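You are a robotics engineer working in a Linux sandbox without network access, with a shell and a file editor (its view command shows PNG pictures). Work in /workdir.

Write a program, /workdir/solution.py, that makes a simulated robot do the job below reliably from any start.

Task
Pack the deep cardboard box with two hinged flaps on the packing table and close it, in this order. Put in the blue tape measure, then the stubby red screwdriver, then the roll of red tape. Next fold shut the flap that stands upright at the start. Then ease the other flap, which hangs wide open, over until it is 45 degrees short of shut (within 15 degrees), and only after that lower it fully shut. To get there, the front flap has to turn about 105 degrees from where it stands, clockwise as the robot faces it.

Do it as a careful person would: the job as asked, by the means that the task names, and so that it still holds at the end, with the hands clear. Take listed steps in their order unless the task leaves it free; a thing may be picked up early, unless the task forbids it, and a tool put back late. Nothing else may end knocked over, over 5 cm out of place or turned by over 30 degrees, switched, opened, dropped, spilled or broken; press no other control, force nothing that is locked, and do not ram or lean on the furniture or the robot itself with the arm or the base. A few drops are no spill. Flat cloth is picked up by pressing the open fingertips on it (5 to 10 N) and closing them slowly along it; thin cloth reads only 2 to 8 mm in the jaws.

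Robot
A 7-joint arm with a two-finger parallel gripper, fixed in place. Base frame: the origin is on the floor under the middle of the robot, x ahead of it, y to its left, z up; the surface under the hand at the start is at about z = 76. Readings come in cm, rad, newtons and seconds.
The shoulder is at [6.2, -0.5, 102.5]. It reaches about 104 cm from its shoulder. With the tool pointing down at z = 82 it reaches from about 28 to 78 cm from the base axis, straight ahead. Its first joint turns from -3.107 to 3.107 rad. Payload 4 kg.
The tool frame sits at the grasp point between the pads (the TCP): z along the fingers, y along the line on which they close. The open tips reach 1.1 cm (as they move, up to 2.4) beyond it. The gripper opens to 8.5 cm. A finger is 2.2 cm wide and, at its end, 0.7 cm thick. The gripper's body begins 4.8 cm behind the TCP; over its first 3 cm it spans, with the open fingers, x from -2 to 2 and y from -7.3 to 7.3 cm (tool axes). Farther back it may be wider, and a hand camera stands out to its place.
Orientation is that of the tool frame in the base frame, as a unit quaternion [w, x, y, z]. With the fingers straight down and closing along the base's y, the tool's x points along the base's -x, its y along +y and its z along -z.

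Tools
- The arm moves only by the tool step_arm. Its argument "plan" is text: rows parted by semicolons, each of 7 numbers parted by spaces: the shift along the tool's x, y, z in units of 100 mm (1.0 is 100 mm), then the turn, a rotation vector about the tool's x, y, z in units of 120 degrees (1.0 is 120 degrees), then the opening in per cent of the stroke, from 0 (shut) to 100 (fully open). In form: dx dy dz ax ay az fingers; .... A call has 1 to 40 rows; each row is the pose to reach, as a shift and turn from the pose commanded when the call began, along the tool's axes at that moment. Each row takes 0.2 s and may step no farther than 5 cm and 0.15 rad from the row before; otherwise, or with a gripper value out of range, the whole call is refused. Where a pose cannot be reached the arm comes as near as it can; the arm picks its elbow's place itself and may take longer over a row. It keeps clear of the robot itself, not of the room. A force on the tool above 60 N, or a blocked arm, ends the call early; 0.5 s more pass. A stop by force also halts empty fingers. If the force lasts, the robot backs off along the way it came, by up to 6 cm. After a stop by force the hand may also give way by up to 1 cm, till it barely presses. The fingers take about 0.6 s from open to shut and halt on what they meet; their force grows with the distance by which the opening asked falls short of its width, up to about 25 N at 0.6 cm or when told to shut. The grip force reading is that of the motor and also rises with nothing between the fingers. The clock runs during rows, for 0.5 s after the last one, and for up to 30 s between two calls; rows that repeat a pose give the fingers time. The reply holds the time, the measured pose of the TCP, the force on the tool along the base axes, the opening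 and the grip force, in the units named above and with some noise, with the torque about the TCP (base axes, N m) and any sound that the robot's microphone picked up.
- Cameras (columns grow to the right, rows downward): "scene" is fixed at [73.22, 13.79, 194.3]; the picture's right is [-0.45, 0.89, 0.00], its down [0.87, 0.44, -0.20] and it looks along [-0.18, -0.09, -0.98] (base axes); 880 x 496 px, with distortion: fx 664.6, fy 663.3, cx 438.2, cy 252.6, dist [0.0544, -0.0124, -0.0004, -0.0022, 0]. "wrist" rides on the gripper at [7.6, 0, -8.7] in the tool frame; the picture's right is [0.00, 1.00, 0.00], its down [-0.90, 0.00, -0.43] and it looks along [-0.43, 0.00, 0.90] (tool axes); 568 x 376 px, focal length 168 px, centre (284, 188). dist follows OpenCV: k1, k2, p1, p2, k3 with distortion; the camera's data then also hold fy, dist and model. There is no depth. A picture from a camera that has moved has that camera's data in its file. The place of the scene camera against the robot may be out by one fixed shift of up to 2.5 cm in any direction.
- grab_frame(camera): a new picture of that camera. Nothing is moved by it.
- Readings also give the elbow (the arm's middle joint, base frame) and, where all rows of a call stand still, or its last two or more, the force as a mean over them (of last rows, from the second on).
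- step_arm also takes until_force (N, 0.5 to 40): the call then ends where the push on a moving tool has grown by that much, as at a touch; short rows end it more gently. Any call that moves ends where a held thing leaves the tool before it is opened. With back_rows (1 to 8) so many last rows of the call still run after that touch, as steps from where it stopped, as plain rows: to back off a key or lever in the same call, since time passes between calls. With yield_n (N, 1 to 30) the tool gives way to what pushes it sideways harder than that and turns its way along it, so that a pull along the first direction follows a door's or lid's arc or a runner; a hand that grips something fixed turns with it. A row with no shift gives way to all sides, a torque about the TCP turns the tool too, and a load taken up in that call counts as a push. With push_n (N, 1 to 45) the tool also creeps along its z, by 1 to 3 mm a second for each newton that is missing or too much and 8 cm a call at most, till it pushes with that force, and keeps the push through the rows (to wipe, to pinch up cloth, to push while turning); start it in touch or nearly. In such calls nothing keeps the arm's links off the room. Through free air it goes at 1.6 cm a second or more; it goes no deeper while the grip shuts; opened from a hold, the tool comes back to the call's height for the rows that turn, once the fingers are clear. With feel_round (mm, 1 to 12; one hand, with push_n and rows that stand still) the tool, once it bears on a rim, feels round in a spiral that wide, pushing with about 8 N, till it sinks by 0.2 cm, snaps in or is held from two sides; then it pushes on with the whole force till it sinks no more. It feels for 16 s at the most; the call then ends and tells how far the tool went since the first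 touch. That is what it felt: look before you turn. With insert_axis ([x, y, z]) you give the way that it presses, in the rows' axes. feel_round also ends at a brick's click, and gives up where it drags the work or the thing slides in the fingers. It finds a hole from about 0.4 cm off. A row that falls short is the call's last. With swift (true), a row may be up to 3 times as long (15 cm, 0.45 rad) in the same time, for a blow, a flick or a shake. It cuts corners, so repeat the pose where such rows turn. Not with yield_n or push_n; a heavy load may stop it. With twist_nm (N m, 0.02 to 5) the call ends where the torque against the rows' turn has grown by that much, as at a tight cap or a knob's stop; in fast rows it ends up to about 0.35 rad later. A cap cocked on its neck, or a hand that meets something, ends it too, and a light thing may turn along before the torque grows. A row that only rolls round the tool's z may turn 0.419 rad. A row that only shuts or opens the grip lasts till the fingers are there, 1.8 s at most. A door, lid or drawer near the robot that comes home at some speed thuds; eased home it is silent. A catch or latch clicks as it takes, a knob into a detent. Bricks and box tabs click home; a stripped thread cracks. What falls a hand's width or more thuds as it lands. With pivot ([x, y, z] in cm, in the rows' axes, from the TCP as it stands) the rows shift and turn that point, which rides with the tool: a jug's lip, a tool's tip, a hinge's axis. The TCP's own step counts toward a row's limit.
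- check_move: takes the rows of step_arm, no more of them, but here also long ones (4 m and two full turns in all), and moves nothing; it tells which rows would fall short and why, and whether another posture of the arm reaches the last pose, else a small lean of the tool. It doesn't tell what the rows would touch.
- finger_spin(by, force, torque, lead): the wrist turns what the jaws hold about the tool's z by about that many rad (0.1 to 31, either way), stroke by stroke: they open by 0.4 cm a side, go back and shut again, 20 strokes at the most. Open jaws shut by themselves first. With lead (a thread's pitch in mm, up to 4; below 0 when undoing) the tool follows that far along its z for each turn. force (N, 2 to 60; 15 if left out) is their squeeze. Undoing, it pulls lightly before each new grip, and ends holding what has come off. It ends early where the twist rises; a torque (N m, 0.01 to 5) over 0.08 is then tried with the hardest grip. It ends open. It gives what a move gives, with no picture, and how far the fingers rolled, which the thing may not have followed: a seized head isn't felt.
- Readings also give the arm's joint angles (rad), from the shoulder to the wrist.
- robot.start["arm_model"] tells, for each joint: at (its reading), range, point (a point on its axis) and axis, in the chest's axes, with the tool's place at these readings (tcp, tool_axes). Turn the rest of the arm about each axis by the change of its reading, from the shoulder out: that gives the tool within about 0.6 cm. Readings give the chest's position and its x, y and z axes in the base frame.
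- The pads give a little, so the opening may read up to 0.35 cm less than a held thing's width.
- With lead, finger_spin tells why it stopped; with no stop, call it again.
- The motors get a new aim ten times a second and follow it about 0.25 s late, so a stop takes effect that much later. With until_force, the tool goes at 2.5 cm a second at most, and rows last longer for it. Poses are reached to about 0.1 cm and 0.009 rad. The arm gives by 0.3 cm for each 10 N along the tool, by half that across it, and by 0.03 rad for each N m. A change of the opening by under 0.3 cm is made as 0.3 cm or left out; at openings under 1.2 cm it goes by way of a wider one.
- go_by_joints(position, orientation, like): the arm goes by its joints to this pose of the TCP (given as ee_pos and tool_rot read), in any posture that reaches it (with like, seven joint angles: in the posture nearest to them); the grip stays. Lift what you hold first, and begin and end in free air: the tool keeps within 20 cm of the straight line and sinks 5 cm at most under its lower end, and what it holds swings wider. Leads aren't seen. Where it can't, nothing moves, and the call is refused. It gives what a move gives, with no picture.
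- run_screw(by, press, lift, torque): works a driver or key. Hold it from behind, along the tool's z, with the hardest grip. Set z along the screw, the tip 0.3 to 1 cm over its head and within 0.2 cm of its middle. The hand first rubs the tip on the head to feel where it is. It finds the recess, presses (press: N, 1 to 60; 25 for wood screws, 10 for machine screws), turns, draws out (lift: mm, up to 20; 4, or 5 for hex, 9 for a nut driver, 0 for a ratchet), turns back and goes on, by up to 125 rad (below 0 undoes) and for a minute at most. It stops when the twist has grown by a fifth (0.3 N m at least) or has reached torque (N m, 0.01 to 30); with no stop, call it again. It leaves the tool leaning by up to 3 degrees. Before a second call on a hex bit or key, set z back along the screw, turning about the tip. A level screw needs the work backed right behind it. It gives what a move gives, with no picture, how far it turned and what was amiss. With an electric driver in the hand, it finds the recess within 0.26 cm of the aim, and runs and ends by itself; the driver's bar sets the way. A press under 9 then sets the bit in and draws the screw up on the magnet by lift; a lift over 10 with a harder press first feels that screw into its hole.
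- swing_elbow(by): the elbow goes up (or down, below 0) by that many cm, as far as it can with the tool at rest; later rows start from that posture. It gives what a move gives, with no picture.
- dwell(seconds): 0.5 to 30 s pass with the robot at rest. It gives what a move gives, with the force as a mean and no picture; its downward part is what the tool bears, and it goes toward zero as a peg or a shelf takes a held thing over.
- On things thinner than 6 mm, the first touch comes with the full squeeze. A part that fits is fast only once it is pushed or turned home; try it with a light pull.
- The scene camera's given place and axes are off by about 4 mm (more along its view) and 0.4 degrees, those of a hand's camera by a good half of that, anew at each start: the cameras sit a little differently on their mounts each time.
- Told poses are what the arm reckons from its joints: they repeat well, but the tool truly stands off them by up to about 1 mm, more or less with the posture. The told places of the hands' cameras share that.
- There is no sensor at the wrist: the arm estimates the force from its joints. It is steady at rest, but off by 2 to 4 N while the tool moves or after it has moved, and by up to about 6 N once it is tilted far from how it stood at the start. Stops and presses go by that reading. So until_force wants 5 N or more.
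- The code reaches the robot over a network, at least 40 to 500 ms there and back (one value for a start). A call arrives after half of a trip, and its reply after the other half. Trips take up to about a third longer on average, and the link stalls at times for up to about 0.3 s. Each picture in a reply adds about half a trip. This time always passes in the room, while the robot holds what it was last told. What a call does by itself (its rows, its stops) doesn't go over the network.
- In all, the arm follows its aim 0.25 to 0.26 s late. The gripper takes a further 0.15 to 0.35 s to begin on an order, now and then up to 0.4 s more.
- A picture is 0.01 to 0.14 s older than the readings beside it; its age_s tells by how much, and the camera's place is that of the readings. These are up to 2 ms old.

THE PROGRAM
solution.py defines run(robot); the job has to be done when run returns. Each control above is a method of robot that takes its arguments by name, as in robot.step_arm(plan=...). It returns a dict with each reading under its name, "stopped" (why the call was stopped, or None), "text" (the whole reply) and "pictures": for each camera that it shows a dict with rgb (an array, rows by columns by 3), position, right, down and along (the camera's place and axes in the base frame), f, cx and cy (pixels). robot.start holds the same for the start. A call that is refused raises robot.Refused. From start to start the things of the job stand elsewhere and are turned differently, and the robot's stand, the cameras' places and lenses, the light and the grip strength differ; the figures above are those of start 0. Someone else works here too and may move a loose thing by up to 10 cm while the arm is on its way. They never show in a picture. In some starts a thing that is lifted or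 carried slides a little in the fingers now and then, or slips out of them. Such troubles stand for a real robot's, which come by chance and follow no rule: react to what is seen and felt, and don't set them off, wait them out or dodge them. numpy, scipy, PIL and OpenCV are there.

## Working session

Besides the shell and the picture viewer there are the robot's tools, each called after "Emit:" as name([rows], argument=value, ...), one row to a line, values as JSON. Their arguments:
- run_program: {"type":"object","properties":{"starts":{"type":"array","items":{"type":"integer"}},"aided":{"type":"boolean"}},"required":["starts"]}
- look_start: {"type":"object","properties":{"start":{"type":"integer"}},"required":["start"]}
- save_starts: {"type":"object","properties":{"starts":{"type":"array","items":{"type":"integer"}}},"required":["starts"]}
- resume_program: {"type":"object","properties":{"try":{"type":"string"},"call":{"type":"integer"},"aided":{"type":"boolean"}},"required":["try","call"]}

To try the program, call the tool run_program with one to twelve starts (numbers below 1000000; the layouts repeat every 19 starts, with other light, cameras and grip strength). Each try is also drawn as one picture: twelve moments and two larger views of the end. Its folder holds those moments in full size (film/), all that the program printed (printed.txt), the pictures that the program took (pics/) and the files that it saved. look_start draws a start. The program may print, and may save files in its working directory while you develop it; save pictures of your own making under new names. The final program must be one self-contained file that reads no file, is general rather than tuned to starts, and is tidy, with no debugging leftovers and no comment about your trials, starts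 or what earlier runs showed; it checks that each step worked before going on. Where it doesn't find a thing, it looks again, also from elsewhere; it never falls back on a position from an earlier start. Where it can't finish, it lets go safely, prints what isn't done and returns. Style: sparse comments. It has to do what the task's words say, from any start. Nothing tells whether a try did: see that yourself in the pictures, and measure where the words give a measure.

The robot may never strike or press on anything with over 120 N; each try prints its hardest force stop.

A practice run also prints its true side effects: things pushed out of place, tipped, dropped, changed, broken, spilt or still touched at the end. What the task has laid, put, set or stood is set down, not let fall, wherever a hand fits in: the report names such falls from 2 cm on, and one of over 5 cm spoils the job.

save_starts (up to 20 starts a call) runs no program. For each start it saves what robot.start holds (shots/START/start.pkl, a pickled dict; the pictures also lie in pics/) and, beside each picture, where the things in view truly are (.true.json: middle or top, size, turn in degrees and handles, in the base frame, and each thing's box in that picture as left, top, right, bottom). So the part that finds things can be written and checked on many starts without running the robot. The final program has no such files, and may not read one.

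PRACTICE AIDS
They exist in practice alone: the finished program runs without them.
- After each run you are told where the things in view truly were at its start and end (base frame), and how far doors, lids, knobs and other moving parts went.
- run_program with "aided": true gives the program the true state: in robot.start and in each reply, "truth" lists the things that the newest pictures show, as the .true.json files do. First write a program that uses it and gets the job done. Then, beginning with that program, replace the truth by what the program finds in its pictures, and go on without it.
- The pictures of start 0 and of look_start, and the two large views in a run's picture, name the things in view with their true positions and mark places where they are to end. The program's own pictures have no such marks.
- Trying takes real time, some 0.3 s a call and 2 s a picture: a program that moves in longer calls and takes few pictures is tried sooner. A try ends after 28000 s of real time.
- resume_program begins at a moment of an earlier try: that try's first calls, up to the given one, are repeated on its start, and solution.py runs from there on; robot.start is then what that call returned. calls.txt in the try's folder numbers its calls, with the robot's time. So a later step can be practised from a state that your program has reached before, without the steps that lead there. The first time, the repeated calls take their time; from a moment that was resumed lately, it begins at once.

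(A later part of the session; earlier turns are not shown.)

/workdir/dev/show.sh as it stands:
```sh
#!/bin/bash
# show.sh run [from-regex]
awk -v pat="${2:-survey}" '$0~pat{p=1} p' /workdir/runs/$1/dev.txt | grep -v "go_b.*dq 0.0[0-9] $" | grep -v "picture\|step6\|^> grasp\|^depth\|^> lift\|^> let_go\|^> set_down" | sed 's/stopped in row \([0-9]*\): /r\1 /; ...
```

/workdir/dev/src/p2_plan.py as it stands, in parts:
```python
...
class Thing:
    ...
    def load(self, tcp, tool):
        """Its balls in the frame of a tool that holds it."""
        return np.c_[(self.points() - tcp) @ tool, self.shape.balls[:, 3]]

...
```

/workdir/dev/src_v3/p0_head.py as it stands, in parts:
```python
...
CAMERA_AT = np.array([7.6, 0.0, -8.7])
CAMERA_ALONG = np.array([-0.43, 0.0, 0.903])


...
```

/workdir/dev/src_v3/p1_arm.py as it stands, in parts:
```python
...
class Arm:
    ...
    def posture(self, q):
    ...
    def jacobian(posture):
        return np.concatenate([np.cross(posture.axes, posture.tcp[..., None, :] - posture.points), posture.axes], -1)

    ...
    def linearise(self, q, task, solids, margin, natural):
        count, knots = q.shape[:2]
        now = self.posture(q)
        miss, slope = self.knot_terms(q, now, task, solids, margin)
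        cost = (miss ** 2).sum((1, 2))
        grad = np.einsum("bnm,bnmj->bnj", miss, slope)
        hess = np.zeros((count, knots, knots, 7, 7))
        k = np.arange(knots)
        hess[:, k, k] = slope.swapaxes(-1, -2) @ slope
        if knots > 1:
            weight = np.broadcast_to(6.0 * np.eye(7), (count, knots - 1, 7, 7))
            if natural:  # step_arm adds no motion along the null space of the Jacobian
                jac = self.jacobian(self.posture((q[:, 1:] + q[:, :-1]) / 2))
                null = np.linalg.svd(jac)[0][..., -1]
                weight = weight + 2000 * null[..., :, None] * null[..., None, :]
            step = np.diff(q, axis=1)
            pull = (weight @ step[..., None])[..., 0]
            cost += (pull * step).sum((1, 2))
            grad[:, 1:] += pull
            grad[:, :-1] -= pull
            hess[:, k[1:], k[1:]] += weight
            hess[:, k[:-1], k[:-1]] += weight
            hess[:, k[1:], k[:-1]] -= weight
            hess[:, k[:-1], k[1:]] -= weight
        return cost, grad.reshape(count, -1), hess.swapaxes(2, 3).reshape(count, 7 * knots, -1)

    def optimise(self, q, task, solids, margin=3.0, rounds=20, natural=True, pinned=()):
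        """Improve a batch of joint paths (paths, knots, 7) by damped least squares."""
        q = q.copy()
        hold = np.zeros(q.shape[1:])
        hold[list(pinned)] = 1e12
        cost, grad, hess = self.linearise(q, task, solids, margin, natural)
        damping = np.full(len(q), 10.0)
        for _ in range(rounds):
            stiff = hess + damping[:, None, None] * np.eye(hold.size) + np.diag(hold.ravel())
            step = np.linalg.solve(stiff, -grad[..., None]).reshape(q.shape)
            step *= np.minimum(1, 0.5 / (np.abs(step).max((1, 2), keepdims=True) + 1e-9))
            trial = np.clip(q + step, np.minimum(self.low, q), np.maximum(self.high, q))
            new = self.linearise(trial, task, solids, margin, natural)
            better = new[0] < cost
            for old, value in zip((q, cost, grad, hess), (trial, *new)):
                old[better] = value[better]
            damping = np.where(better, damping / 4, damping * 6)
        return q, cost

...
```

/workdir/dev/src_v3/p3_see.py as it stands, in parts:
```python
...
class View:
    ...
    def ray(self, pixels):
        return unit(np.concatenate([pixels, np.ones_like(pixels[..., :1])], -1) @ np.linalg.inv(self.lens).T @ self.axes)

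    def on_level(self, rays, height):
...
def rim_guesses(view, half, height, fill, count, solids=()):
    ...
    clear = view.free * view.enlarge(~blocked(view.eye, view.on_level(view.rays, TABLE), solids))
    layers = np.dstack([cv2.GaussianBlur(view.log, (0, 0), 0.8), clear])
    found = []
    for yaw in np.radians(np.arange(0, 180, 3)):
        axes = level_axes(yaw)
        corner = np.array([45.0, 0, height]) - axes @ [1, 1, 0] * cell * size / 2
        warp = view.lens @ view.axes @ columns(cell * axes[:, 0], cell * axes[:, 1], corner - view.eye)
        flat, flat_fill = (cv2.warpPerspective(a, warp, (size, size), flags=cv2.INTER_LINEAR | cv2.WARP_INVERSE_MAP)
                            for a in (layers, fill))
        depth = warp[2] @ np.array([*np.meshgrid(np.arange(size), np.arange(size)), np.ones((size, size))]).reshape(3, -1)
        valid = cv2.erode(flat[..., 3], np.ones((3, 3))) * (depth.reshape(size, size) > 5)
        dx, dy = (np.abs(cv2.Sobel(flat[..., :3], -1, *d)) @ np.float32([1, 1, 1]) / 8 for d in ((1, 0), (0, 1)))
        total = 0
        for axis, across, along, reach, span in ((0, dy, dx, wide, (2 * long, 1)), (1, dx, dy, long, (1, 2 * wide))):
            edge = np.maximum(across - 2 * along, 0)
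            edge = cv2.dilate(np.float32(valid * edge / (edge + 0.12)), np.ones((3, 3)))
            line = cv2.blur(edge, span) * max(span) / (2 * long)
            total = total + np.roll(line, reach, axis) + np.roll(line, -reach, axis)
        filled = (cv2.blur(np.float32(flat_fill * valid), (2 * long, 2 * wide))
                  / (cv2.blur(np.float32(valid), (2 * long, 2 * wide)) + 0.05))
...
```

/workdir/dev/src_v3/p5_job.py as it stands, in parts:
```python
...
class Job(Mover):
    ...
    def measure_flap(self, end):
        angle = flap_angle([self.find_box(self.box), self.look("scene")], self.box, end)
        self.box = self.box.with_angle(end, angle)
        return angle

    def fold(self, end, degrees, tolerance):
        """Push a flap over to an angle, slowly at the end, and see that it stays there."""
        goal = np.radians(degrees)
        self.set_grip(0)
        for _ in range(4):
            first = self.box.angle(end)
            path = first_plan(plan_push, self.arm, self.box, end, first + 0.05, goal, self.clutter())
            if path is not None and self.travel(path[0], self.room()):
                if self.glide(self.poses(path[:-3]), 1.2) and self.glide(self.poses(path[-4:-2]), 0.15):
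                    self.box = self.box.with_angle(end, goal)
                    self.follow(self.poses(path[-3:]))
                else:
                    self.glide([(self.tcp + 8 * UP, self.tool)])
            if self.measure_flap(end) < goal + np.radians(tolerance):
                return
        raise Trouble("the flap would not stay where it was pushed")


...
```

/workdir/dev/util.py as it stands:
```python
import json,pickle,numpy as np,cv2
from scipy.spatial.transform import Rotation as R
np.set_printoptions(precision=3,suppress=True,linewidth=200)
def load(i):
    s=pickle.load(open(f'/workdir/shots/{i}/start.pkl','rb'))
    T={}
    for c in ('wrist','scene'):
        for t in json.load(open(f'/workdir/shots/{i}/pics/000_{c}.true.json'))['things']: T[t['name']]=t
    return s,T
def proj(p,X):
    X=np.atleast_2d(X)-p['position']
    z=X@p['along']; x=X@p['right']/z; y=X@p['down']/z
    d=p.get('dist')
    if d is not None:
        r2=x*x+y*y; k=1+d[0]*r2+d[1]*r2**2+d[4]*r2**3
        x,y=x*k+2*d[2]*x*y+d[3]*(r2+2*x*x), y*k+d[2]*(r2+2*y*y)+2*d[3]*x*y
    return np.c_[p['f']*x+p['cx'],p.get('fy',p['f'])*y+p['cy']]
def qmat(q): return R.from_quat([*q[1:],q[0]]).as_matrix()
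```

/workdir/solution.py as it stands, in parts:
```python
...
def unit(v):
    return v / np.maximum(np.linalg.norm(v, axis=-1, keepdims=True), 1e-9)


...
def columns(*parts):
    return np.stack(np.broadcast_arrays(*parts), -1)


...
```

Emit:
run_program(starts=[37,48,41], aided=true)

```text
start 37: the program ran to its end; ended at 249 s after 139 calls; force stops 0; side effects: none; picture: runs/022_start37/film.png
truly, at the start (base frame, cm): tape measure middle [45.2, 25.0, 79.3], turned -73.0 degrees; open cardboard box middle [74.1, 5.7, 89.5], turned 170.0 degrees; stubby screwdriver middle [48.0, 1.6, 77.6], turned 99.0 degrees; insulating tape middle [46.3, -17.3, 76.9], turned 120.0 degrees; back flap middle [70.8, -13.8, 112.6], turned to 90.0 degrees (shut 0.0, open 170.0); front flap middle [78.8, 33.5, 107.9], turned to 150.3 degrees (shut 0.0, open 170.0)
truly, at the end (base frame, cm): tape measure middle [45.2, 25.0, 79.3], turned -73.0 degrees; open cardboard box middle [73.7, 5.7, 89.5], turned 171.0 degrees; stubby screwdriver middle [72.0, 9.7, 78.0], turned 60.0 degrees; insulating tape middle [46.3, -17.3, 76.9], turned 120.0 degrees; back flap middle [70.6, -13.9, 112.6], turned to 90.0 degrees (shut 0.0, open 170.0); front flap middle [78.0, 33.6, 107.8], turned to 151.3 degrees (shut 0.0, open 170.0)
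truly, parts that move: back flap turns from 0 (shut) to 170 (open) degrees: 90 at the start, 90 to 90 on the way, 90 at the end; front flap turns from 0 (shut) to 170 (open) degrees: 150.3 at the start, 150.3 to 151.3 on the way, 151.3 at the end
The screwdriver left the hand over the box and is nowhere outside it.
The box is packed and shut.
calls 139 cpu 20 stops 4 approaches 5 pushes 0

start 48: the program ran to its end; ended at 145 s after 62 calls; force stops 0; side effects: none; picture: runs/022_start48/film.png
truly, at the start (base frame, cm): tape measure middle [68.2, 20.0, 79.3], turned 95.0 degrees; open cardboard box middle [49.8, -22.4, 89.5], turned 132.0 degrees; stubby screwdriver middle [59.9, 18.7, 77.6], turned -82.0 degrees; insulating tape middle [29.3, 25.6, 76.9], turned 179.0 degrees; back flap middle [35.2, -35.8, 112.6], turned to 90.0 degrees (shut 0.0, open 170.0); front flap middle [70.6, -3.4, 107.9], turned to 150.3 degrees (shut 0.0, open 170.0)
truly, at the end (base frame, cm): tape measure middle [68.2, 20.0, 79.3], turned 95.0 degrees; open cardboard box middle [49.8, -22.4, 89.5], turned 132.0 degrees; stubby screwdriver middle [57.5, -14.3, 78.0], turned -116.0 degrees; insulating tape middle [29.3, 25.6, 76.9], turned 179.0 degrees; back flap middle [35.2, -35.8, 112.6], turned to 90.0 degrees (shut 0.0, open 170.0); front flap middle [70.6, -3.4, 107.9], turned to 150.4 degrees (shut 0.0, open 170.0)
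truly, parts that move: back flap turns from 0 (shut) to 170 (open) degrees: 90 at the start, 90 to 90 on the way, 90 at the end; front flap turns from 0 (shut) to 170 (open) degrees: 150.3 at the start, 150.3 to 150.4 on the way, 150.4 at the end
The box is packed and shut.
calls 62 cpu 11 stops 0 approaches 2 pushes 0

start 41: the program ran to its end; ended at 213 s after 100 calls; force stops 0; side effects: none; picture: runs/022_start41/film.png
truly, at the start (base frame, cm): tape measure middle [47.8, 12.1, 79.3], turned 12.0 degrees; open cardboard box middle [71.3, 8.3, 89.5], turned -22.0 degrees; stubby screwdriver middle [33.0, -10.9, 77.6], turned -68.0 degrees; insulating tape middle [44.0, -8.5, 76.9], turned 131.0 degrees; back flap middle [78.8, 26.6, 112.6], turned to 90.0 degrees (shut 0.0, open 170.0); front flap middle [60.6, -17.8, 107.9], turned to 150.3 degrees (shut 0.0, open 170.0)
truly, at the end (base frame, cm): tape measure middle [44.9, 12.7, 79.3], turned 16.0 degrees; open cardboard box middle [72.7, 8.0, 89.5], turned -20.0 degrees; stubby screwdriver middle [69.4, -2.6, 78.0], turned 29.0 degrees; insulating tape middle [44.0, -8.5, 76.9], turned 131.0 degrees; back flap middle [79.4, 26.6, 112.6], turned to 90.0 degrees (shut 0.0, open 170.0); front flap middle [63.0, -18.6, 107.8], turned to 151.1 degrees (shut 0.0, open 170.0)
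truly, parts that move: back flap turns from 0 (shut) to 170 (open) degrees: 90 at the start, 90 to 90 on the way, 90 at the end; front flap turns from 0 (shut) to 170 (open) degrees: 150.3 at the start, 150.3 to 151.1 on the way, 151.1 at the end
The box is packed and shut.
calls 100 cpu 23 stops 4 approaches 5 pushes 0
```

```bash
cd /workdir/dev && ./show.sh 022_start37 INJECT | tail -n +15 | head -150
```

```text
> locate:screwdriver
spot screwdriver s0 m0.78 err 0.31 2deg true [58.2, 6.3, 76.9] tilt 166
best_path gap 1.74
> approach:screwdriver
  #70 step t135.6 [51.08, 10.45, 91.17] F[-0.9, -1.6, -0.9] w6.20 g0 
spot screwdriver s0 m0.81 err 4.25 -179deg true [58.2, 6.3, 76.9] tilt 166
best_path gap 2.01
  #74 step10 t149.1 [59.73, 5.92, 78.88] F[-1.7, -1.7, 0.0] w6.20 g0 
fit_thing at grasp m0.68 moved 0.30
  #76 step t151.0 [59.71, 5.95, 78.91] F[-1.4, -1.9, 0.3] w3.56 g21 
best_path gap 2.76
  #78 step t154.0 [57.37, 6.3, 89.59] F[0.1, -2.2, -1.0] w3.56 g20 
lift True
> put_in:screwdriver
  #83 go_by_joints REFUSED it found no way there; nothing moved
  #84 go_b t165.9 [72.66, 14.07, 116.47] F[-0.9, -1.9, 0.0] w0.00 g17 dq 0.76 STOP[the held thing left the tool
travel FAILED
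put_in False
> locate:screwdriver
spot screwdriver NONE true [71.6, 9.9, 78.1] tilt 8
spot screwdriver NONE true [72.0, 9.8, 78.0] tilt 22
spot screwdriver NONE true [72.0, 9.7, 78.0] tilt 22
spot screwdriver NONE true [72.0, 9.7, 78.0] tilt 22
spot screwdriver NONE true [72.0, 9.7, 78.0] tilt 22
spot screwdriver NONE true [72.0, 9.7, 78.0] tilt 22
spot screwdriver NONE true [72.0, 9.7, 78.0] tilt 22
spot screwdriver NONE true [72.0, 9.7, 78.0] tilt 22
spot screwdriver NONE true [72.0, 9.7, 78.0] tilt 22
spot screwdriver NONE true [72.0, 9.7, 78.0] tilt 22
spot screwdriver NONE true [72.0, 9.7, 78.0] tilt 22
spot screwdriver NONE true [72.0, 9.7, 78.0] tilt 22
spot screwdriver NONE true [72.0, 9.7, 78.0] tilt 22
spot screwdriver NONE true [72.0, 9.7, 78.0] tilt 22
spot screwdriver NONE true [72.0, 9.7, 78.0] tilt 22
spot screwdriver NONE true [72.0, 9.7, 78.0] tilt 22
  #118 go_b t203.9 [28.96, 31.34, 117.2] F[-0.3, -1.8, 0.0] w0.00 g17 dq 0.12 
  #119 go_b t205.7 [22.54, 34.09, 118.15] F[-0.2, -1.1, -0.4] w0.00 g16 dq 0.37 
  #120 go_b t208.0 [12.15, 40.53, 117.49] F[-0.2, -1.1, -0.3] w0.00 g17 dq 0.11 
travel dev 0.11
spot screwdriver NONE true [72.0, 9.7, 78.0] tilt 22
spot screwdriver NONE true [72.0, 9.7, 78.0] tilt 22
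  #123 go_b t211.3 [37.11, 26.71, 117.52] F[-0.3, -1.2, -0.8] w0.00 g17 dq 0.28 
  #124 go_b t214.5 [47.01, -0.02, 117.51] F[-0.1, -1.4, 0.2] w0.00 g17 dq 0.58 
  #125 go_b t218.4 [37.08, -26.73, 117.51] F[0.5, -0.9, -0.9] w0.00 g17 dq 0.86 
  #126 go_b t222.9 [12.21, -40.49, 117.52] F[0.8, -1.9, 0.4] w0.00 g17 dq 1.16 
travel dev 1.16
spot screwdriver NONE true [72.0, 9.7, 78.0] tilt 22
spot screwdriver NONE true [72.0, 9.7, 78.0] tilt 22
> search_in_box:screwdriver
spot_in_box screwdriver NONE true [72.0, 9.7, 78.0] tilt 22
spot_in_box screwdriver NONE true [72.0, 9.7, 78.0] tilt 22
spot_in_box screwdriver s0 m0.63 err 0.10 2deg true [72.0, 9.7, 78.0] tilt 22
search_in_box True
> fold (-1, 0, 5)
> fold (1, 45, 10)
> fold (1, 0, 5)
```

```bash
cd /workdir/dev && ./show.sh 022_start41 INJECT | head -150
```

```text
INJECT wall
best_path FAILED
best_path FAILED
best_path FAILED
best_path gap 1.62
  #24 step15 t46.1 [50.29, 6.23, 83.84] F[-0.6, -0.7, 1.4] w3.55 g33 
  #26 step t51.6 [50.39, 5.84, 79.46] F[0.3, -1.9, 0.5] w3.55 g33 
  #28 step t54.9 [50.56, 5.81, 78.85] F[-1.2, -1.2, 0.9] w4.74 g0 
  #29 step t56.5 [50.56, 5.81, 78.85] F[-1.3, -1.2, 0.9] w8.51 g0 
  #30 step t57.2 [50.54, 5.83, 79.13] F[-1.5, -0.2, 1.7] w8.51 g0 
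  #31 step t59.6 [50.1, 6.92, 89.8] F[-0.2, -0.4, 2.3] w8.51 g0 
  #32 step t61.5 [50.11, 6.98, 89.76] F[0.6, -1.7, 2.1] w0.00 g26 
  #33 step t64.0 [46.49, 7.73, 89.15] F[-1.2, 0.0, 1.6] w0.00 g27 
  #34 step t66.0 [46.41, 7.77, 79.13] F[1.4, -1.1, 2.1] w0.00 g27 
  #35 step t70.0 [54.05, 4.44, 79.29] F[-1.8, -0.4, 3.7] w0.00 g27 
  #36 step t73.2 [46.5, 7.68, 91.21] F[-0.3, -0.6, 1.1] w0.00 g27 
lift False
> locate:screwdriver
spot screwdriver s0 m0.78 err 3.78 176deg true [56.9, 6.4, 77.7] tilt 20
best_path FAILED
best_path FAILED
best_path FAILED
> make_room:screwdriver
spot screwdriver s0 m0.77 err 4.34 -179deg true [56.9, 6.4, 77.7] tilt 20
best_path FAILED
best_path FAILED
best_path FAILED
best_path gap 0.71
> approach:screwdriver
  #40 step t83.9 [48.73, 8.55, 93.36] F[-0.6, -1.1, 0.4] w8.51 g0 
spot screwdriver s0 m0.77 err 4.12 -177deg true [56.9, 6.4, 77.7] tilt 20
best_path gap 0.83
  #44 step10 t95.1 [55.84, 5.46, 80.44] F[-0.9, -0.4, 2.8] w8.51 g0 STOP[r13 touch
  #45 step t95.8 [55.42, 5.69, 80.67] F[-0.7, -0.1, 0.9] w8.51 g0 
  #46 step10 t97.1 [55.73, 5.53, 80.38] F[0.1, 0.9, 1.8] w8.51 g0 STOP[r3 touch
  #47 step t99.3 [51.79, 6.59, 89.08] F[-1.3, -0.9, 1.8] w8.51 g0 
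spot screwdriver s0 m0.77 err 4.09 179deg true [56.9, 6.4, 77.7] tilt 20
best_path FAILED
best_path FAILED
best_path FAILED
> make_room:screwdriver
spot screwdriver s0 m0.84 err 0.40 9deg true [56.9, 6.4, 77.7] tilt 20
best_path FAILED
best_path FAILED
best_path FAILED
best_path gap 0.45
> approach:screwdriver
  #52 step t107.0 [45.52, 1.95, 91.82] F[-0.9, -1.0, 0.5] w8.51 g0 
spot screwdriver s0 m0.77 err 4.04 180deg true [56.9, 6.4, 77.7] tilt 20
best_path gap 0.83
  #56 step10 t116.2 [55.85, 5.56, 80.37] F[-0.7, -0.8, 2.0] w8.51 g0 STOP[r12 touch
  #57 step t116.9 [55.45, 5.77, 80.69] F[-1.3, 0.1, 1.8] w8.51 g0 
  #58 step10 t118.3 [55.85, 5.64, 80.4] F[-1.0, 0.2, 2.3] w8.51 g0 STOP[r4 touch
  #59 step t120.4 [51.91, 6.6, 89.08] F[0.9, -1.0, 2.2] w8.51 g0 
spot screwdriver s0 m0.77 err 4.14 -179deg true [56.9, 6.4, 77.7] tilt 20
best_path FAILED
best_path FAILED
best_path FAILED
> make_room:screwdriver
spot screwdriver s0 m0.78 err 3.93 -174deg true [56.9, 6.4, 77.7] tilt 20
best_path FAILED
best_path FAILED
best_path FAILED
best_path gap 0.76
> approach:screwdriver
  #65 step t128.7 [45.6, 1.96, 91.76] F[-1.2, -2.4, 3.9] w8.51 g0 
spot screwdriver s0 m0.80 err 4.11 -177deg true [56.9, 6.4, 77.7] tilt 20
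best_path gap 0.98
  #70 step10 t144.5 [56.09, 4.98, 79.51] F[-2.4, -0.3, 5.3] w8.51 g0 
fit_thing at grasp m0.70 moved 0.00
  #72 step t146.7 [56.1, 4.87, 79.5] F[-3.3, -0.6, 5.7] w5.15 g33 
  #73 step10 t150.1 [49.62, 7.03, 79.49] F[1.7, -1.1, 4.0] w5.15 g33 
  #74 step t151.8 [49.51, 7.03, 79.38] F[-0.1, -0.7, 1.1] w8.51 g0 
  #75 step t154.2 [46.81, 7.92, 89.9] F[-1.2, -0.7, 1.5] w8.51 g0 
spot screwdriver s0 m0.85 err 0.50 5deg true [50.4, 8.4, 77.6] tilt 22
best_path gap 2.34
> approach:screwdriver
  #77 step t156.4 [46.8, 7.92, 89.85] F[-0.9, -0.7, 1.3] w6.24 g0 
spot screwdriver s0 m0.89 err 0.43 3deg true [50.4, 8.4, 77.6] tilt 22
best_path gap 2.32
  #80 step10 t165.4 [50.73, 6.54, 78.72] F[-0.3, -0.4, 3.8] w6.24 g0 
fit_thing at grasp m0.92 moved 0.18
  #82 step t167.3 [50.77, 6.55, 78.76] F[0.0, -0.8, 3.3] w3.58 g34 
best_path gap 2.57
  #84 step t170.4 [50.5, 6.96, 89.78] F[-0.3, -0.8, 2.0] w3.58 g33 
lift True
> put_in:screwdriver
refit_box 0.47 err [-1.05 -0.17] -0.3deg
> find_box
search_box 0.58 err [-0.03  0.5 ] -0.3deg
best_path gap 2.56
  #93 step15 t198.2 [67.77, -2.95, 84.12] F[-1.1, 0.8, 1.3] w3.52 g33 
  #95 step t203.7 [67.53, -3.25, 79.98] F[-0.3, -0.7, 1.4] w3.52 g34 
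  #97 step t207.1 [67.61, -3.29, 79.17] F[0.0, 0.5, 2.1] w4.67 g0 
  #98 step t209.4 [70.36, -1.32, 89.73] F[-0.6, -1.6, 2.9] w4.67 g0 
spot_in_box screwdriver s0 m0.47 err 4.15 -177deg true [69.4, -2.6, 78.0] tilt 22
  #100 step t213.3 [75.91, 1.51, 111.07] F[-0.5, -1.0, 0.9] w4.67 g0 
put_in True
> fold (-1, 0, 5)
> fold (1, 45, 10)
> fold (1, 0, 5)
```

```bash
cd /workdir/dev && cat d11.py; cat lib.py | head -50; ls ../runs/015_start18; cat ../runs/015_start18/printed.txt | head; awk 'length>120{print FILENAME": "FNR": "length}' src/*.py
```

```text
from lib import *
import sys
for run in sys.argv[1:]:
    d=pickle.load(open(f'/workdir/runs/{run}/log.pkl','rb')); prev=None
    for l in d['log']:
        T=l['truth']
        if 'front flap' in T and 'back flap' in T:
            s=(round(T['front flap']['now']),round(T['back flap']['now']),T['open cardboard box']['centre'][:2])
            if s!=prev: print(run,l['n'],l['tag'],s)
            prev=s
import glob
from util import *
for f in sorted(glob.glob('/workdir/dev/src/p*.py')): exec(compile(open(f).read(),f,'exec'))
def true_box(T):
    b=np.array(T['back flap']['pivot']); f=np.array(T['front flap']['pivot']); c=T['open cardboard box']['centre']
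    m=(b+f+np.array(c))/3
    return Box(m[0],m[1],np.arctan2(f[1]-b[1],f[0]-b[0]),np.radians(T['back flap']['now']),np.radians(T['front flap']['now']))
def draw_solid(im,p,s,col,K=1):
    import itertools
    C=np.array(list(itertools.product((-1,1),repeat=3)))
    X=s.centre+(C*s.half)@s.axes.T
    for a in range(8):
        for b in range(a):
            if (C[a]!=C[b]).sum()==1:
                L=np.linspace(X[a],X[b],12); L=L[(L-p['position'])@p['along']>2]
                if len(L)>1: cv2.polylines(im,[np.int32(((proj(p,L)+.5)*K-.5)*16)],False,col,1,cv2.LINE_AA,4)
def draw_arm(im,p,arm,q,K=1):
    B=arm.balls(arm.posture(np.array(q))); uv=(proj(p,B)+.5)*K-.5; z=(B-p['position'])@p['along']
    m=np.zeros(im.shape[:2],np.uint8)
    for c,r,zz in zip(uv,arm.radius,z):
        if zz>3: cv2.circle(m,tuple(np.int32(c*16)),int(r*p['f']/zz*K*16),255,-1,8,4)
    cv2.drawContours(im,cv2.findContours(m,cv2.RETR_LIST,cv2.CHAIN_APPROX_NONE)[0],-1,(0,255,0),1)
def true_things(T):
    out=[]
    for n,sh in (('tape measure',MEASURE),('stubby screwdriver',DRIVER),('insulating tape',ROLL)):
        out.append(Thing(sh,np.r_[T[n]['centre'][:2],TABLE+sh.half[2]],np.radians(T[n]['yaw'])))
    return out
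def logs(run):
    d=pickle.load(open(f'/workdir/runs/{run}/log.pkl','rb'))
    for l in d['log']: l['pic']['rgb']=cv2.imdecode(l['pic']['rgb'],1)
    return d['start'],d['log']
def sheet(ims,cols,path='/tmp/a.png'):
    ims=list(ims)
    while len(ims)%cols: ims.append(np.zeros_like(ims[0]))
    cv2.imwrite(path,np.vstack([np.hstack(ims[r:r+cols]) for r in range(0,len(ims),cols)]))
def lab(im,t):
    im=np.ascontiguousarray(im); cv2.putText(im,str(t),(4,16),0,.55,(0,255,255),1,cv2.LINE_AA); return im
calls.txt
dev.txt
film
film.png
log.pkl
pics
printed.txt
solution.py
The box is packed and shut.
calls 117 cpu 27 stops 0 approaches 3 pushes 3
src/p3_see.py: 63: 121
src/p3_see.py: 173: 122
```

```bash
cd /workdir/dev && export OMP_NUM_THREADS=1 && cat > d12.py <<'E'
import pickle,glob,numpy as np
for f in sorted(glob.glob('/workdir/runs/*/log.pkl')):
    try: d=pickle.load(open(f,'rb'))
    except Exception as e: continue
    if not isinstance(d,dict) or 'log' not in d: continue
    prev={}
    for l in d['log']:
        if 'fresh' not in l: continue
        for n in l['fresh']:
            t=l['truth'][n]
            if 'flap' in n: continue
            c=np.array(t['centre'])
            if n in prev and np.linalg.norm((c-prev[n])[:2])>1.0 and abs(c[2]-prev[n][2])<0.3 and (n.startswith('open') or not l['tag'].startswith(('put_in','lift','set_down'))):
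                print(f.split('/')[-2],l['n'],l['tag'],n,np.linalg.norm(c-prev[n]).round(1))
            prev[n]=c
E
python d12.py
```

```text
011_start1 44 locate:screwdriver stubby screwdriver 17.0
011_start8 61 approach:tape insulating tape 9.2
011_start9 58 approach:tape insulating tape 6.2
014_start1 44 approach:screwdriver stubby screwdriver 7.1
014_start12 37 approach:screwdriver stubby screwdriver 8.7
014_start14 39 approach:screwdriver stubby screwdriver 9.7
014_start15 36 approach:screwdriver stubby screwdriver 7.9
014_start18 109 find_box tape measure 20.7
014_start18 109 find_box open cardboard box 8.3
014_start18 109 find_box stubby screwdriver 6.8
014_start18 109 find_box insulating tape 10.8
020_start32 47 approach:measure tape measure 4.4
020_start32 101 approach:screwdriver stubby screwdriver 1.6
020_start32 115 approach:screwdriver stubby screwdriver 3.7
020_start34 91 approach:screwdriver stubby screwdriver 6.9
020_start35 24 locate:measure insulating tape 2.9
020_start35 38 approach:measure tape measure 6.0
021_start37 35 locate:screwdriver open cardboard box 1.4
021_start40 34 locate:screwdriver open cardboard box 1.0
021_start40 34 locate:screwdriver insulating tape 6.7
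021_start40 50 make_room:screwdriver stubby screwdriver 7.1
021_start41 49 approach:screwdriver tape measure 7.3
021_start46 77 make_room:screwdriver stubby screwdriver 7.2
022_start41 37 locate:screwdriver open cardboard box 1.3
022_start41 76 make_room:screwdriver tape measure 3.1
022_start41 76 make_room:screwdriver stubby screwdriver 6.8
```

```bash
cd /workdir/dev && grep -n "" ../runs/014_start18/dev.txt | awk '/#9[0-9] |#10[0-9] |#11[0-9] |^[0-9]*:> (fold|meas|find)/' | cut -c1-220 | tail -45
```

```text
4:> find_box
144:> fold (-1, 0, 5)
154:> measure_flap
155:> find_box
161:> fold (1, 45, 10)
162:  #90 step t228.2 [60.07, 4.33, 128.14] F[-0.4, -1.2, 1.2] w0.00 g22 
164:  #91 go_b t230.3 [60.94, 7.97, 124.94] F[0.4, -1.3, 2.3] w0.00 g22 dq 0.05 
165:  #92 go_b t232.1 [63.63, 12.26, 121.0] F[0.7, -1.7, 2.1] w0.00 g22 dq 0.05 
166:  #93 go_b t234.7 [73.05, 17.57, 119.02] F[2.0, -0.4, 0.5] w0.00 g21 dq 0.05 
167:  #94 go_by_joints REFUSED it found no way there; nothing moved
168:  #95 go_b t235.9 [74.55, 21.68, 115.71] F[2.5, -0.7, 1.2] w0.00 g22 dq 0.04 
169:  #96 go_by_joints REFUSED it found no way there; nothing moved
170:  #97 go_b t237.1 [74.9, 24.4, 114.09] F[2.9, -0.3, -0.7] w0.00 g22 dq 0.04 
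171:  #98 go_b t238.0 [75.01, 27.32, 113.11] F[3.0, -2.1, 8.7] w0.00 g22 dq 0.10 
172:  #99 go_by_joints REFUSED it found no way there; nothing moved
173:  #100 go_by_joints REFUSED it found no way there; nothing moved
174:  #101 go_b t239.1 [74.41, 30.99, 112.64] F[3.4, 4.9, 15.9] w0.00 g22 dq 0.07 
175:  #102 go_b t240.1 [73.99, 35.18, 109.67] F[3.0, 5.3, 7.9] w0.00 g22 dq 0.09 
176:  #103 go_b t241.4 [71.4, 44.3, 102.84] F[1.1, 1.4, 0.6] w0.00 g22 dq 0.05 
177:  #104 step t250.1 [70.57, 19.17, 117.54] F[3.8, 0.7, -0.3] w0.00 g22 
178:  #105 step t254.4 [70.86, 16.97, 116.15] F[2.7, 1.2, 0.1] w0.00 g22 
179:  #106 step t256.2 [69.91, 22.52, 119.39] F[1.9, -0.4, 0.2] w0.00 g22 
180:> measure_flap
181:> find_box
182:  #107 go_b t258.4 [62.8, 12.73, 124.56] F[1.8, 0.5, 1.4] w0.00 g22 dq 0.03 
183:  #108 go_b t261.2 [60.19, 4.42, 128.08] F[0.2, 0.5, 1.8] w0.00 g22 dq 0.02 
184:  #109 picture wrist find_box
186:  #110 go_b t266.2 [74.44, 9.25, 125.48] F[-1.2, -0.6, 1.0] w0.00 g22 dq 0.04 
187:  #111 picture wrist find_box
189:  #112 go_b t270.8 [56.19, 7.36, 128.18] F[0.1, 0.8, 2.5] w0.00 g22 dq 0.00 
190:  #113 picture wrist find_box
192:  #114 picture scene measure_flap
195:  #115 go_b t276.5 [50.3, 3.51, 127.13] F[0.4, -0.8, 1.5] w0.00 g22 dq 0.01 
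196:  #116 step t279.9 [58.49, 4.98, 119.44] F[-1.0, -0.6, 1.8] w0.00 g22 
197:  #117 step t284.2 [60.49, 5.35, 117.79] F[-0.9, -1.2, 2.0] w0.00 g22 
198:  #118 step t286.0 [57.33, 4.71, 124.25] F[0.7, -0.5, 1.3] w0.00 g22 
199:> measure_flap
200:> find_box
201:  #119 go_b t288.9 [55.65, 7.23, 128.07] F[0.6, -0.9, 0.9] w0.00 g22 dq 0.00 
211:> measure_flap
212:> find_box
223:> measure_flap
224:> find_box
```

```bash
cd /workdir/dev && python - <<'E'
p='src/p3_see.py'; s=open(p).read()
s=s.replace("""        return unit(np.concatenate([pixels, np.ones_like(pixels[..., :1])], -1) @ np.linalg.inv(self.lens).T @ self.axes)
""","""        return unit(columns(pixels[..., 0], pixels[..., 1], 1) @ np.linalg.inv(self.lens).T @ self.axes)
""")
s=s.replace("""                            for a in (layers, fill))
        depth = warp[2] @ np.array([*np.meshgrid(np.arange(size), np.arange(size)), np.ones((size, size))]).reshape(3, -1)
        valid = cv2.erode(flat[..., 3], np.ones((3, 3))) * (depth.reshape(size, size) > 5)
""","""                           for a in (layers, fill))
        depth = columns(np.arange(size), np.arange(size)[:, None], 1) @ warp[2]
        valid = cv2.erode(flat[..., 3], np.ones((3, 3))) * (depth > 5)
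""")
open(p,'w').write(s)
p='src/p5_job.py'; s=open(p).read()
s=s.replace("""            if self.measure_flap(end) < goal + np.radians(tolerance):
                return
""","""            left = np.degrees(self.measure_flap(end)) - degrees
            if left < -tolerance:
                print(f"The flap sank {-left:.0f} degrees past where it was pushed.")
            if left < tolerance:
                return
""")
open(p,'w').write(s)
for n in ('p0_head','p1_arm','p2_plan','p3_see','p4_move'):
    p=f'src/{n}.py'; s=open(p).read().rstrip('\n')+'\n\n\n'; open(p,'w').write(s)
p='src/p5_job.py'; s=open(p).read().rstrip('\n')+'\n'; open(p,'w').write(s)
E
./mk.sh final; python - <<'E'
import ast,re
s=open('/workdir/solution.py').read()
t=ast.parse(s)
names=set()
for n in ast.walk(t):
    if isinstance(n,(ast.FunctionDef,ast.ClassDef)): names.add(n.name)
    if isinstance(n,ast.Name) and isinstance(n.ctx,ast.Store): names.add(n.id)
    if isinstance(n,ast.Attribute) and isinstance(n.ctx,ast.Store): names.add(n.attr)
    if isinstance(n,ast.alias): names.add(n.asname or n.name)
    if isinstance(n,ast.arg): names.add(n.arg)
print([n for n in names if len(re.findall(r'\b'+n+r'\b',s))<2])
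print(len(s.splitlines()), max(map(len,s.splitlines())), re.findall(r'\n{4,}',s), [i for i,l in enumerate(s.splitlines()) if l!=l.rstrip()])
# unused locals per function
for f in ast.walk(t):
    if isinstance(f,ast.FunctionDef):
        st={n.id for n in ast.walk(f) if isinstance(n,ast.Name) and isinstance(n.ctx,ast.Store)}|{a.arg for a in f.args.args}
        ld={n.id for n in ast.walk(f) if isinstance(n,ast.Name) and isinstance(n.ctx,ast.Load)}
        u=st-ld-{'_','self'}
        if u: print(f.name,u)
E
grep -n "#" ../solution.py; ./mk.sh
```

```text
['CAMERA_ALONG']
1363 119 [] []
60:# ---------------------------------------------------------------- the arm and the room
62:# A block in the room; the parts of the robot named in `spare` are allowed to touch it.
207:            if natural:  # step_arm adds no motion along the null space of the Jacobian
375:# ---------------------------------------------------------------- things and motion plans
400:    looks: list  # convex parts as (colour, points); the first colour is the one to search for
404:    tips: float  # height of the fingertips in the grasp
405:    leans: tuple  # tolerable lean of the hand about y and about x
406:    grip: float = 0.0  # x of the place to hold
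407:    ways: int = 1  # from how many directions it can be gripped; 0 for any
408:    leeway: float = 0.8  # how far the grasp must keep from other things
440:# What to pack, in order: its name, the ways it may lie, and where along the box it goes.
614:# ---------------------------------------------------------------- seeing
616:BOX_SHOWS = 0.35  # the least edge strength at which a fit of the box is believed
950:# ---------------------------------------------------------------- moving
952:# The thing in the hand, the tool pose that took it, and the joint path that led out from there.
1069:# ---------------------------------------------------------------- the job
1086:    # Looking
1182:    # Packing
1252:        after = {**before, "rgb": self.picture()["rgb"]}  # as if the hand had not moved
1320:    # Closing
```

```bash
cd /workdir/dev && export OMP_NUM_THREADS=1 && grep -n "natural\|pinned" src/*.py; python - <<'E'
import pickle,glob,numpy as np
from scipy.spatial.transform import Rotation
A=[];B=[];C=[]
for f in sorted(glob.glob('/workdir/shots/*/start.pkl')):
    s=pickle.load(open(f,'rb')); w,x,y,z=s['tool_rot']; R=Rotation.from_quat([x,y,z,w]).as_matrix()
    p=s['pictures']['wrist']; A.append(np.r_[(np.array(p['position'])-s['ee_pos'])@R,np.array(p['along'])@R,p['f']])
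    p=s['pictures']['scene']; B.append(np.r_[p['position'],p['along'],p['f']])
    C.append(np.r_[s['ee_pos'],s['chest position']])
np.set_printoptions(precision=2,suppress=True)
for X in (A,B,C): print(len(X),np.min(X,0),np.max(X,0))
E
```

```text
src/p1_arm.py:137:    def linearise(self, q, task, solids, margin, natural):
src/p1_arm.py:148:            if natural:  # step_arm adds no motion along the null space of the Jacobian
src/p1_arm.py:163:    def optimise(self, q, task, solids, margin=3.0, rounds=20, natural=True, pinned=()):
src/p1_arm.py:167:        hold[list(pinned)] = 1e12
src/p1_arm.py:168:        cost, grad, hess = self.linearise(q, task, solids, margin, natural)
src/p1_arm.py:175:            new = self.linearise(trial, task, solids, margin, natural)
76 [  7.5   -0.04  -8.8   -0.43  -0.     0.9  167.7 ] [  7.61   0.06  -8.72  -0.43   0.     0.9  167.7 ]
76 [  8.11 -40.21 186.37  -0.39  -0.41  -1.   371.  ] [ 83.39  44.62 232.35   0.33   0.36  -0.91 664.6 ]
76 [ 10.44 -36.14 123.77  -0.03  -0.02 102.46] [ 42.58  35.21 127.98   0.03   0.02 102.5 ]
```

```bash
cd /workdir/dev && export OMP_NUM_THREADS=1 && python - <<'E'
p='src/p0_head.py'; s=open(p).read()
s=s.replace("CAMERA_ALONG = np.array([-0.43, 0.0, 0.903])\n","")
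open(p,'w').write(s)
p='src/p1_arm.py'; s=open(p).read()
def rep(a,b):
    global s
    assert a in s,a
    s=s.replace(a,b)
rep("def linearise(self, q, task, solids, margin, natural):","def linearise(self, q, task, solids, margin):")
rep("""            weight = np.broadcast_to(6.0 * np.eye(7), (count, knots - 1, 7, 7))
            if natural:  # step_arm adds no motion along the null space of the Jacobian
                jac = self.jacobian(self.posture((q[:, 1:] + q[:, :-1]) / 2))
                null = np.linalg.svd(jac)[0][..., -1]
                weight = weight + 2000 * null[..., :, None] * null[..., None, :]
""","""            # step_arm adds no motion along the null space of the Jacobian, so a path must not need any
            null = np.linalg.svd(self.jacobian(self.posture((q[:, 1:] + q[:, :-1]) / 2)))[0][..., -1]
            weight = 6.0 * np.eye(7) + 2000 * null[..., :, None] * null[..., None, :]
""")
rep("rounds=20, natural=True, pinned=()):","rounds=20):")
rep("""        hold = np.zeros(q.shape[1:])
        hold[list(pinned)] = 1e12
""","")
rep("self.linearise(q, task, solids, margin, natural)","self.linearise(q, task, solids, margin)")
rep("self.linearise(trial, task, solids, margin, natural)","self.linearise(trial, task, solids, margin)")
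rep("hess + damping[:, None, None] * np.eye(hold.size) + np.diag(hold.ravel())","hess + damping[:, None, None] * np.eye(hess.shape[-1])")
open(p,'w').write(s)
E
grep -n "trial" src/*.py; sed -i 's/\btrial\b/moved/g' src/p1_arm.py; sed -n 134,180p src/p1_arm.py; ./mk.sh; cat t_plan.py | head -30
```

```text
src/p1_arm.py:170:            trial = np.clip(q + step, np.minimum(self.low, q), np.maximum(self.high, q))
src/p1_arm.py:171:            new = self.linearise(trial, task, solids, margin)
src/p1_arm.py:173:            for old, value in zip((q, cost, grad, hess), (trial, *new)):
                  (ease * q, np.broadcast_to(np.diag(ease), q.shape + (7,)))]
        return np.concatenate([t[0] for t in terms], -1), np.concatenate([t[1] for t in terms], -2)

    def linearise(self, q, task, solids, margin):
        count, knots = q.shape[:2]
        now = self.posture(q)
        miss, slope = self.knot_terms(q, now, task, solids, margin)
        cost = (miss ** 2).sum((1, 2))
        grad = np.einsum("bnm,bnmj->bnj", miss, slope)
        hess = np.zeros((count, knots, knots, 7, 7))
        k = np.arange(knots)
        hess[:, k, k] = slope.swapaxes(-1, -2) @ slope
        if knots > 1:
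            # step_arm adds no motion along the null space of the Jacobian, so a path must not need any
            null = np.linalg.svd(self.jacobian(self.posture((q[:, 1:] + q[:, :-1]) / 2)))[0][..., -1]
            weight = 6.0 * np.eye(7) + 2000 * null[..., :, None] * null[..., None, :]
            step = np.diff(q, axis=1)
            pull = (weight @ step[..., None])[..., 0]
            cost += (pull * step).sum((1, 2))
            grad[:, 1:] += pull
            grad[:, :-1] -= pull
            hess[:, k[1:], k[1:]] += weight
            hess[:, k[:-1], k[:-1]] += weight
            hess[:, k[1:], k[:-1]] -= weight
            hess[:, k[:-1], k[1:]] -= weight
        return cost, grad.reshape(count, -1), hess.swapaxes(2, 3).reshape(count, 7 * knots, -1)

    def optimise(self, q, task, solids, margin=3.0, rounds=20):
        """Improve a batch of joint paths (paths, knots, 7) by damped least squares."""
        q = q.copy()
        cost, grad, hess = self.linearise(q, task, solids, margin)
        damping = np.full(len(q), 10.0)
        for _ in range(rounds):
            stiff = hess + damping[:, None, None] * np.eye(hess.shape[-1])
            step = np.linalg.solve(stiff, -grad[..., None]).reshape(q.shape)
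            step *= np.minimum(1, 0.5 / (np.abs(step).max((1, 2), keepdims=True) + 1e-9))
            moved = np.clip(q + step, np.minimum(self.low, q), np.maximum(self.high, q))
            new = self.linearise(moved, task, solids, margin)
            better = new[0] < cost
            for old, value in zip((q, cost, grad, hess), (moved, *new)):
                old[better] = value[better]
            damping = np.where(better, damping / 4, damping * 6)
        return q, cost

    def postures_for(self, task, solids, near, keep, margin=3.0, seeds=40):
        """A few unlike postures that meet a task close to the point `near`, best first."""
        q = self.random.normal([0, 0.6, 0, 1.2, 0, 1.0, 0], [0.4, 0.3, 0.4, 0.4, 0.7, 0.6, 0], (seeds, 1, 7))
from lib import *
import time,sys
_bp=best_path
last={}
def best_path(arm,paths,cost,task,solids,*least):
    r=_bp(arm,paths,cost,task,solids,*least)
    last['gap']=arm.clearance(paths,solids).min(1); last['cost']=cost
    if r is not None:
        now=arm.posture(r); f=arm.follow(r[0],zip(now.tcp,now.tool))
        last['s']='gap %.1f cost %4.0f dev %.2f'%(arm.clearance(r,solids).min(),cost.min(),np.abs(f-r).max())
    else:
        now=arm.posture(paths)
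        last['s']='FAIL %s %s %s'%(last['gap'].round(1),cost.round(),np.abs(task(now.tcp,now.tool)[...,:3]).max((1,2)).round(1))
    return r
import lib; lib.best_path=best_path
tilt=lambda arm,q: np.degrees(np.arccos(-arm.posture(q).tool[2,2]))
for i in map(int,sys.argv[1:]):
    s,T=load(i); arm=Arm(s); box=true_box(T); things=true_things(T); packed=[]
    for k,th in enumerate(things):
        t0=time.time()
        g=plan_grasp(arm,th,STAND+[box.block()]+box.flaps()+[o.solid() for o in things[k+1:]])
        a=last['s']
        if g is None: print(i,k,a); continue
        now=arm.posture(g[0]); ld=th.load(now.tcp,now.tool); t1=time.time()
        p=plan_set_down(arm,box,th.shape,ld,now.tool[2],STAND+[o.solid() for o in packed],(-9,9,0)[k])
        if p is None: print(i,k,a,last['s']); continue
        e=arm.posture(p[0]); c=e.tcp+e.tool@((th.centre-now.tcp)@now.tool); ax=e.tool@now.tool.T@th.axes[:,0]
        packed.append(Thing(th.shape,c,np.arctan2(ax[1],ax[0]))); t2=time.time()
        r=arm.route(g[-1],p[-1],STAND+[box.block(),table_top()]+box.flaps()+[o.solid() for o in things[k+1:]])
        print(i,k,'grasp',a,'tilt %2.0f'%tilt(arm,g[0]),'| put',last['s'],'tilt %2.0f'%tilt(arm,p[0]),'q4 %.2f'%p[:,3].min(),box.local(c).round(0)[:2],'route',None if r is None else len(r),'t %.1f %.1f %.1f'%(t1-t0,t2-t1,time.time()-t2))
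```

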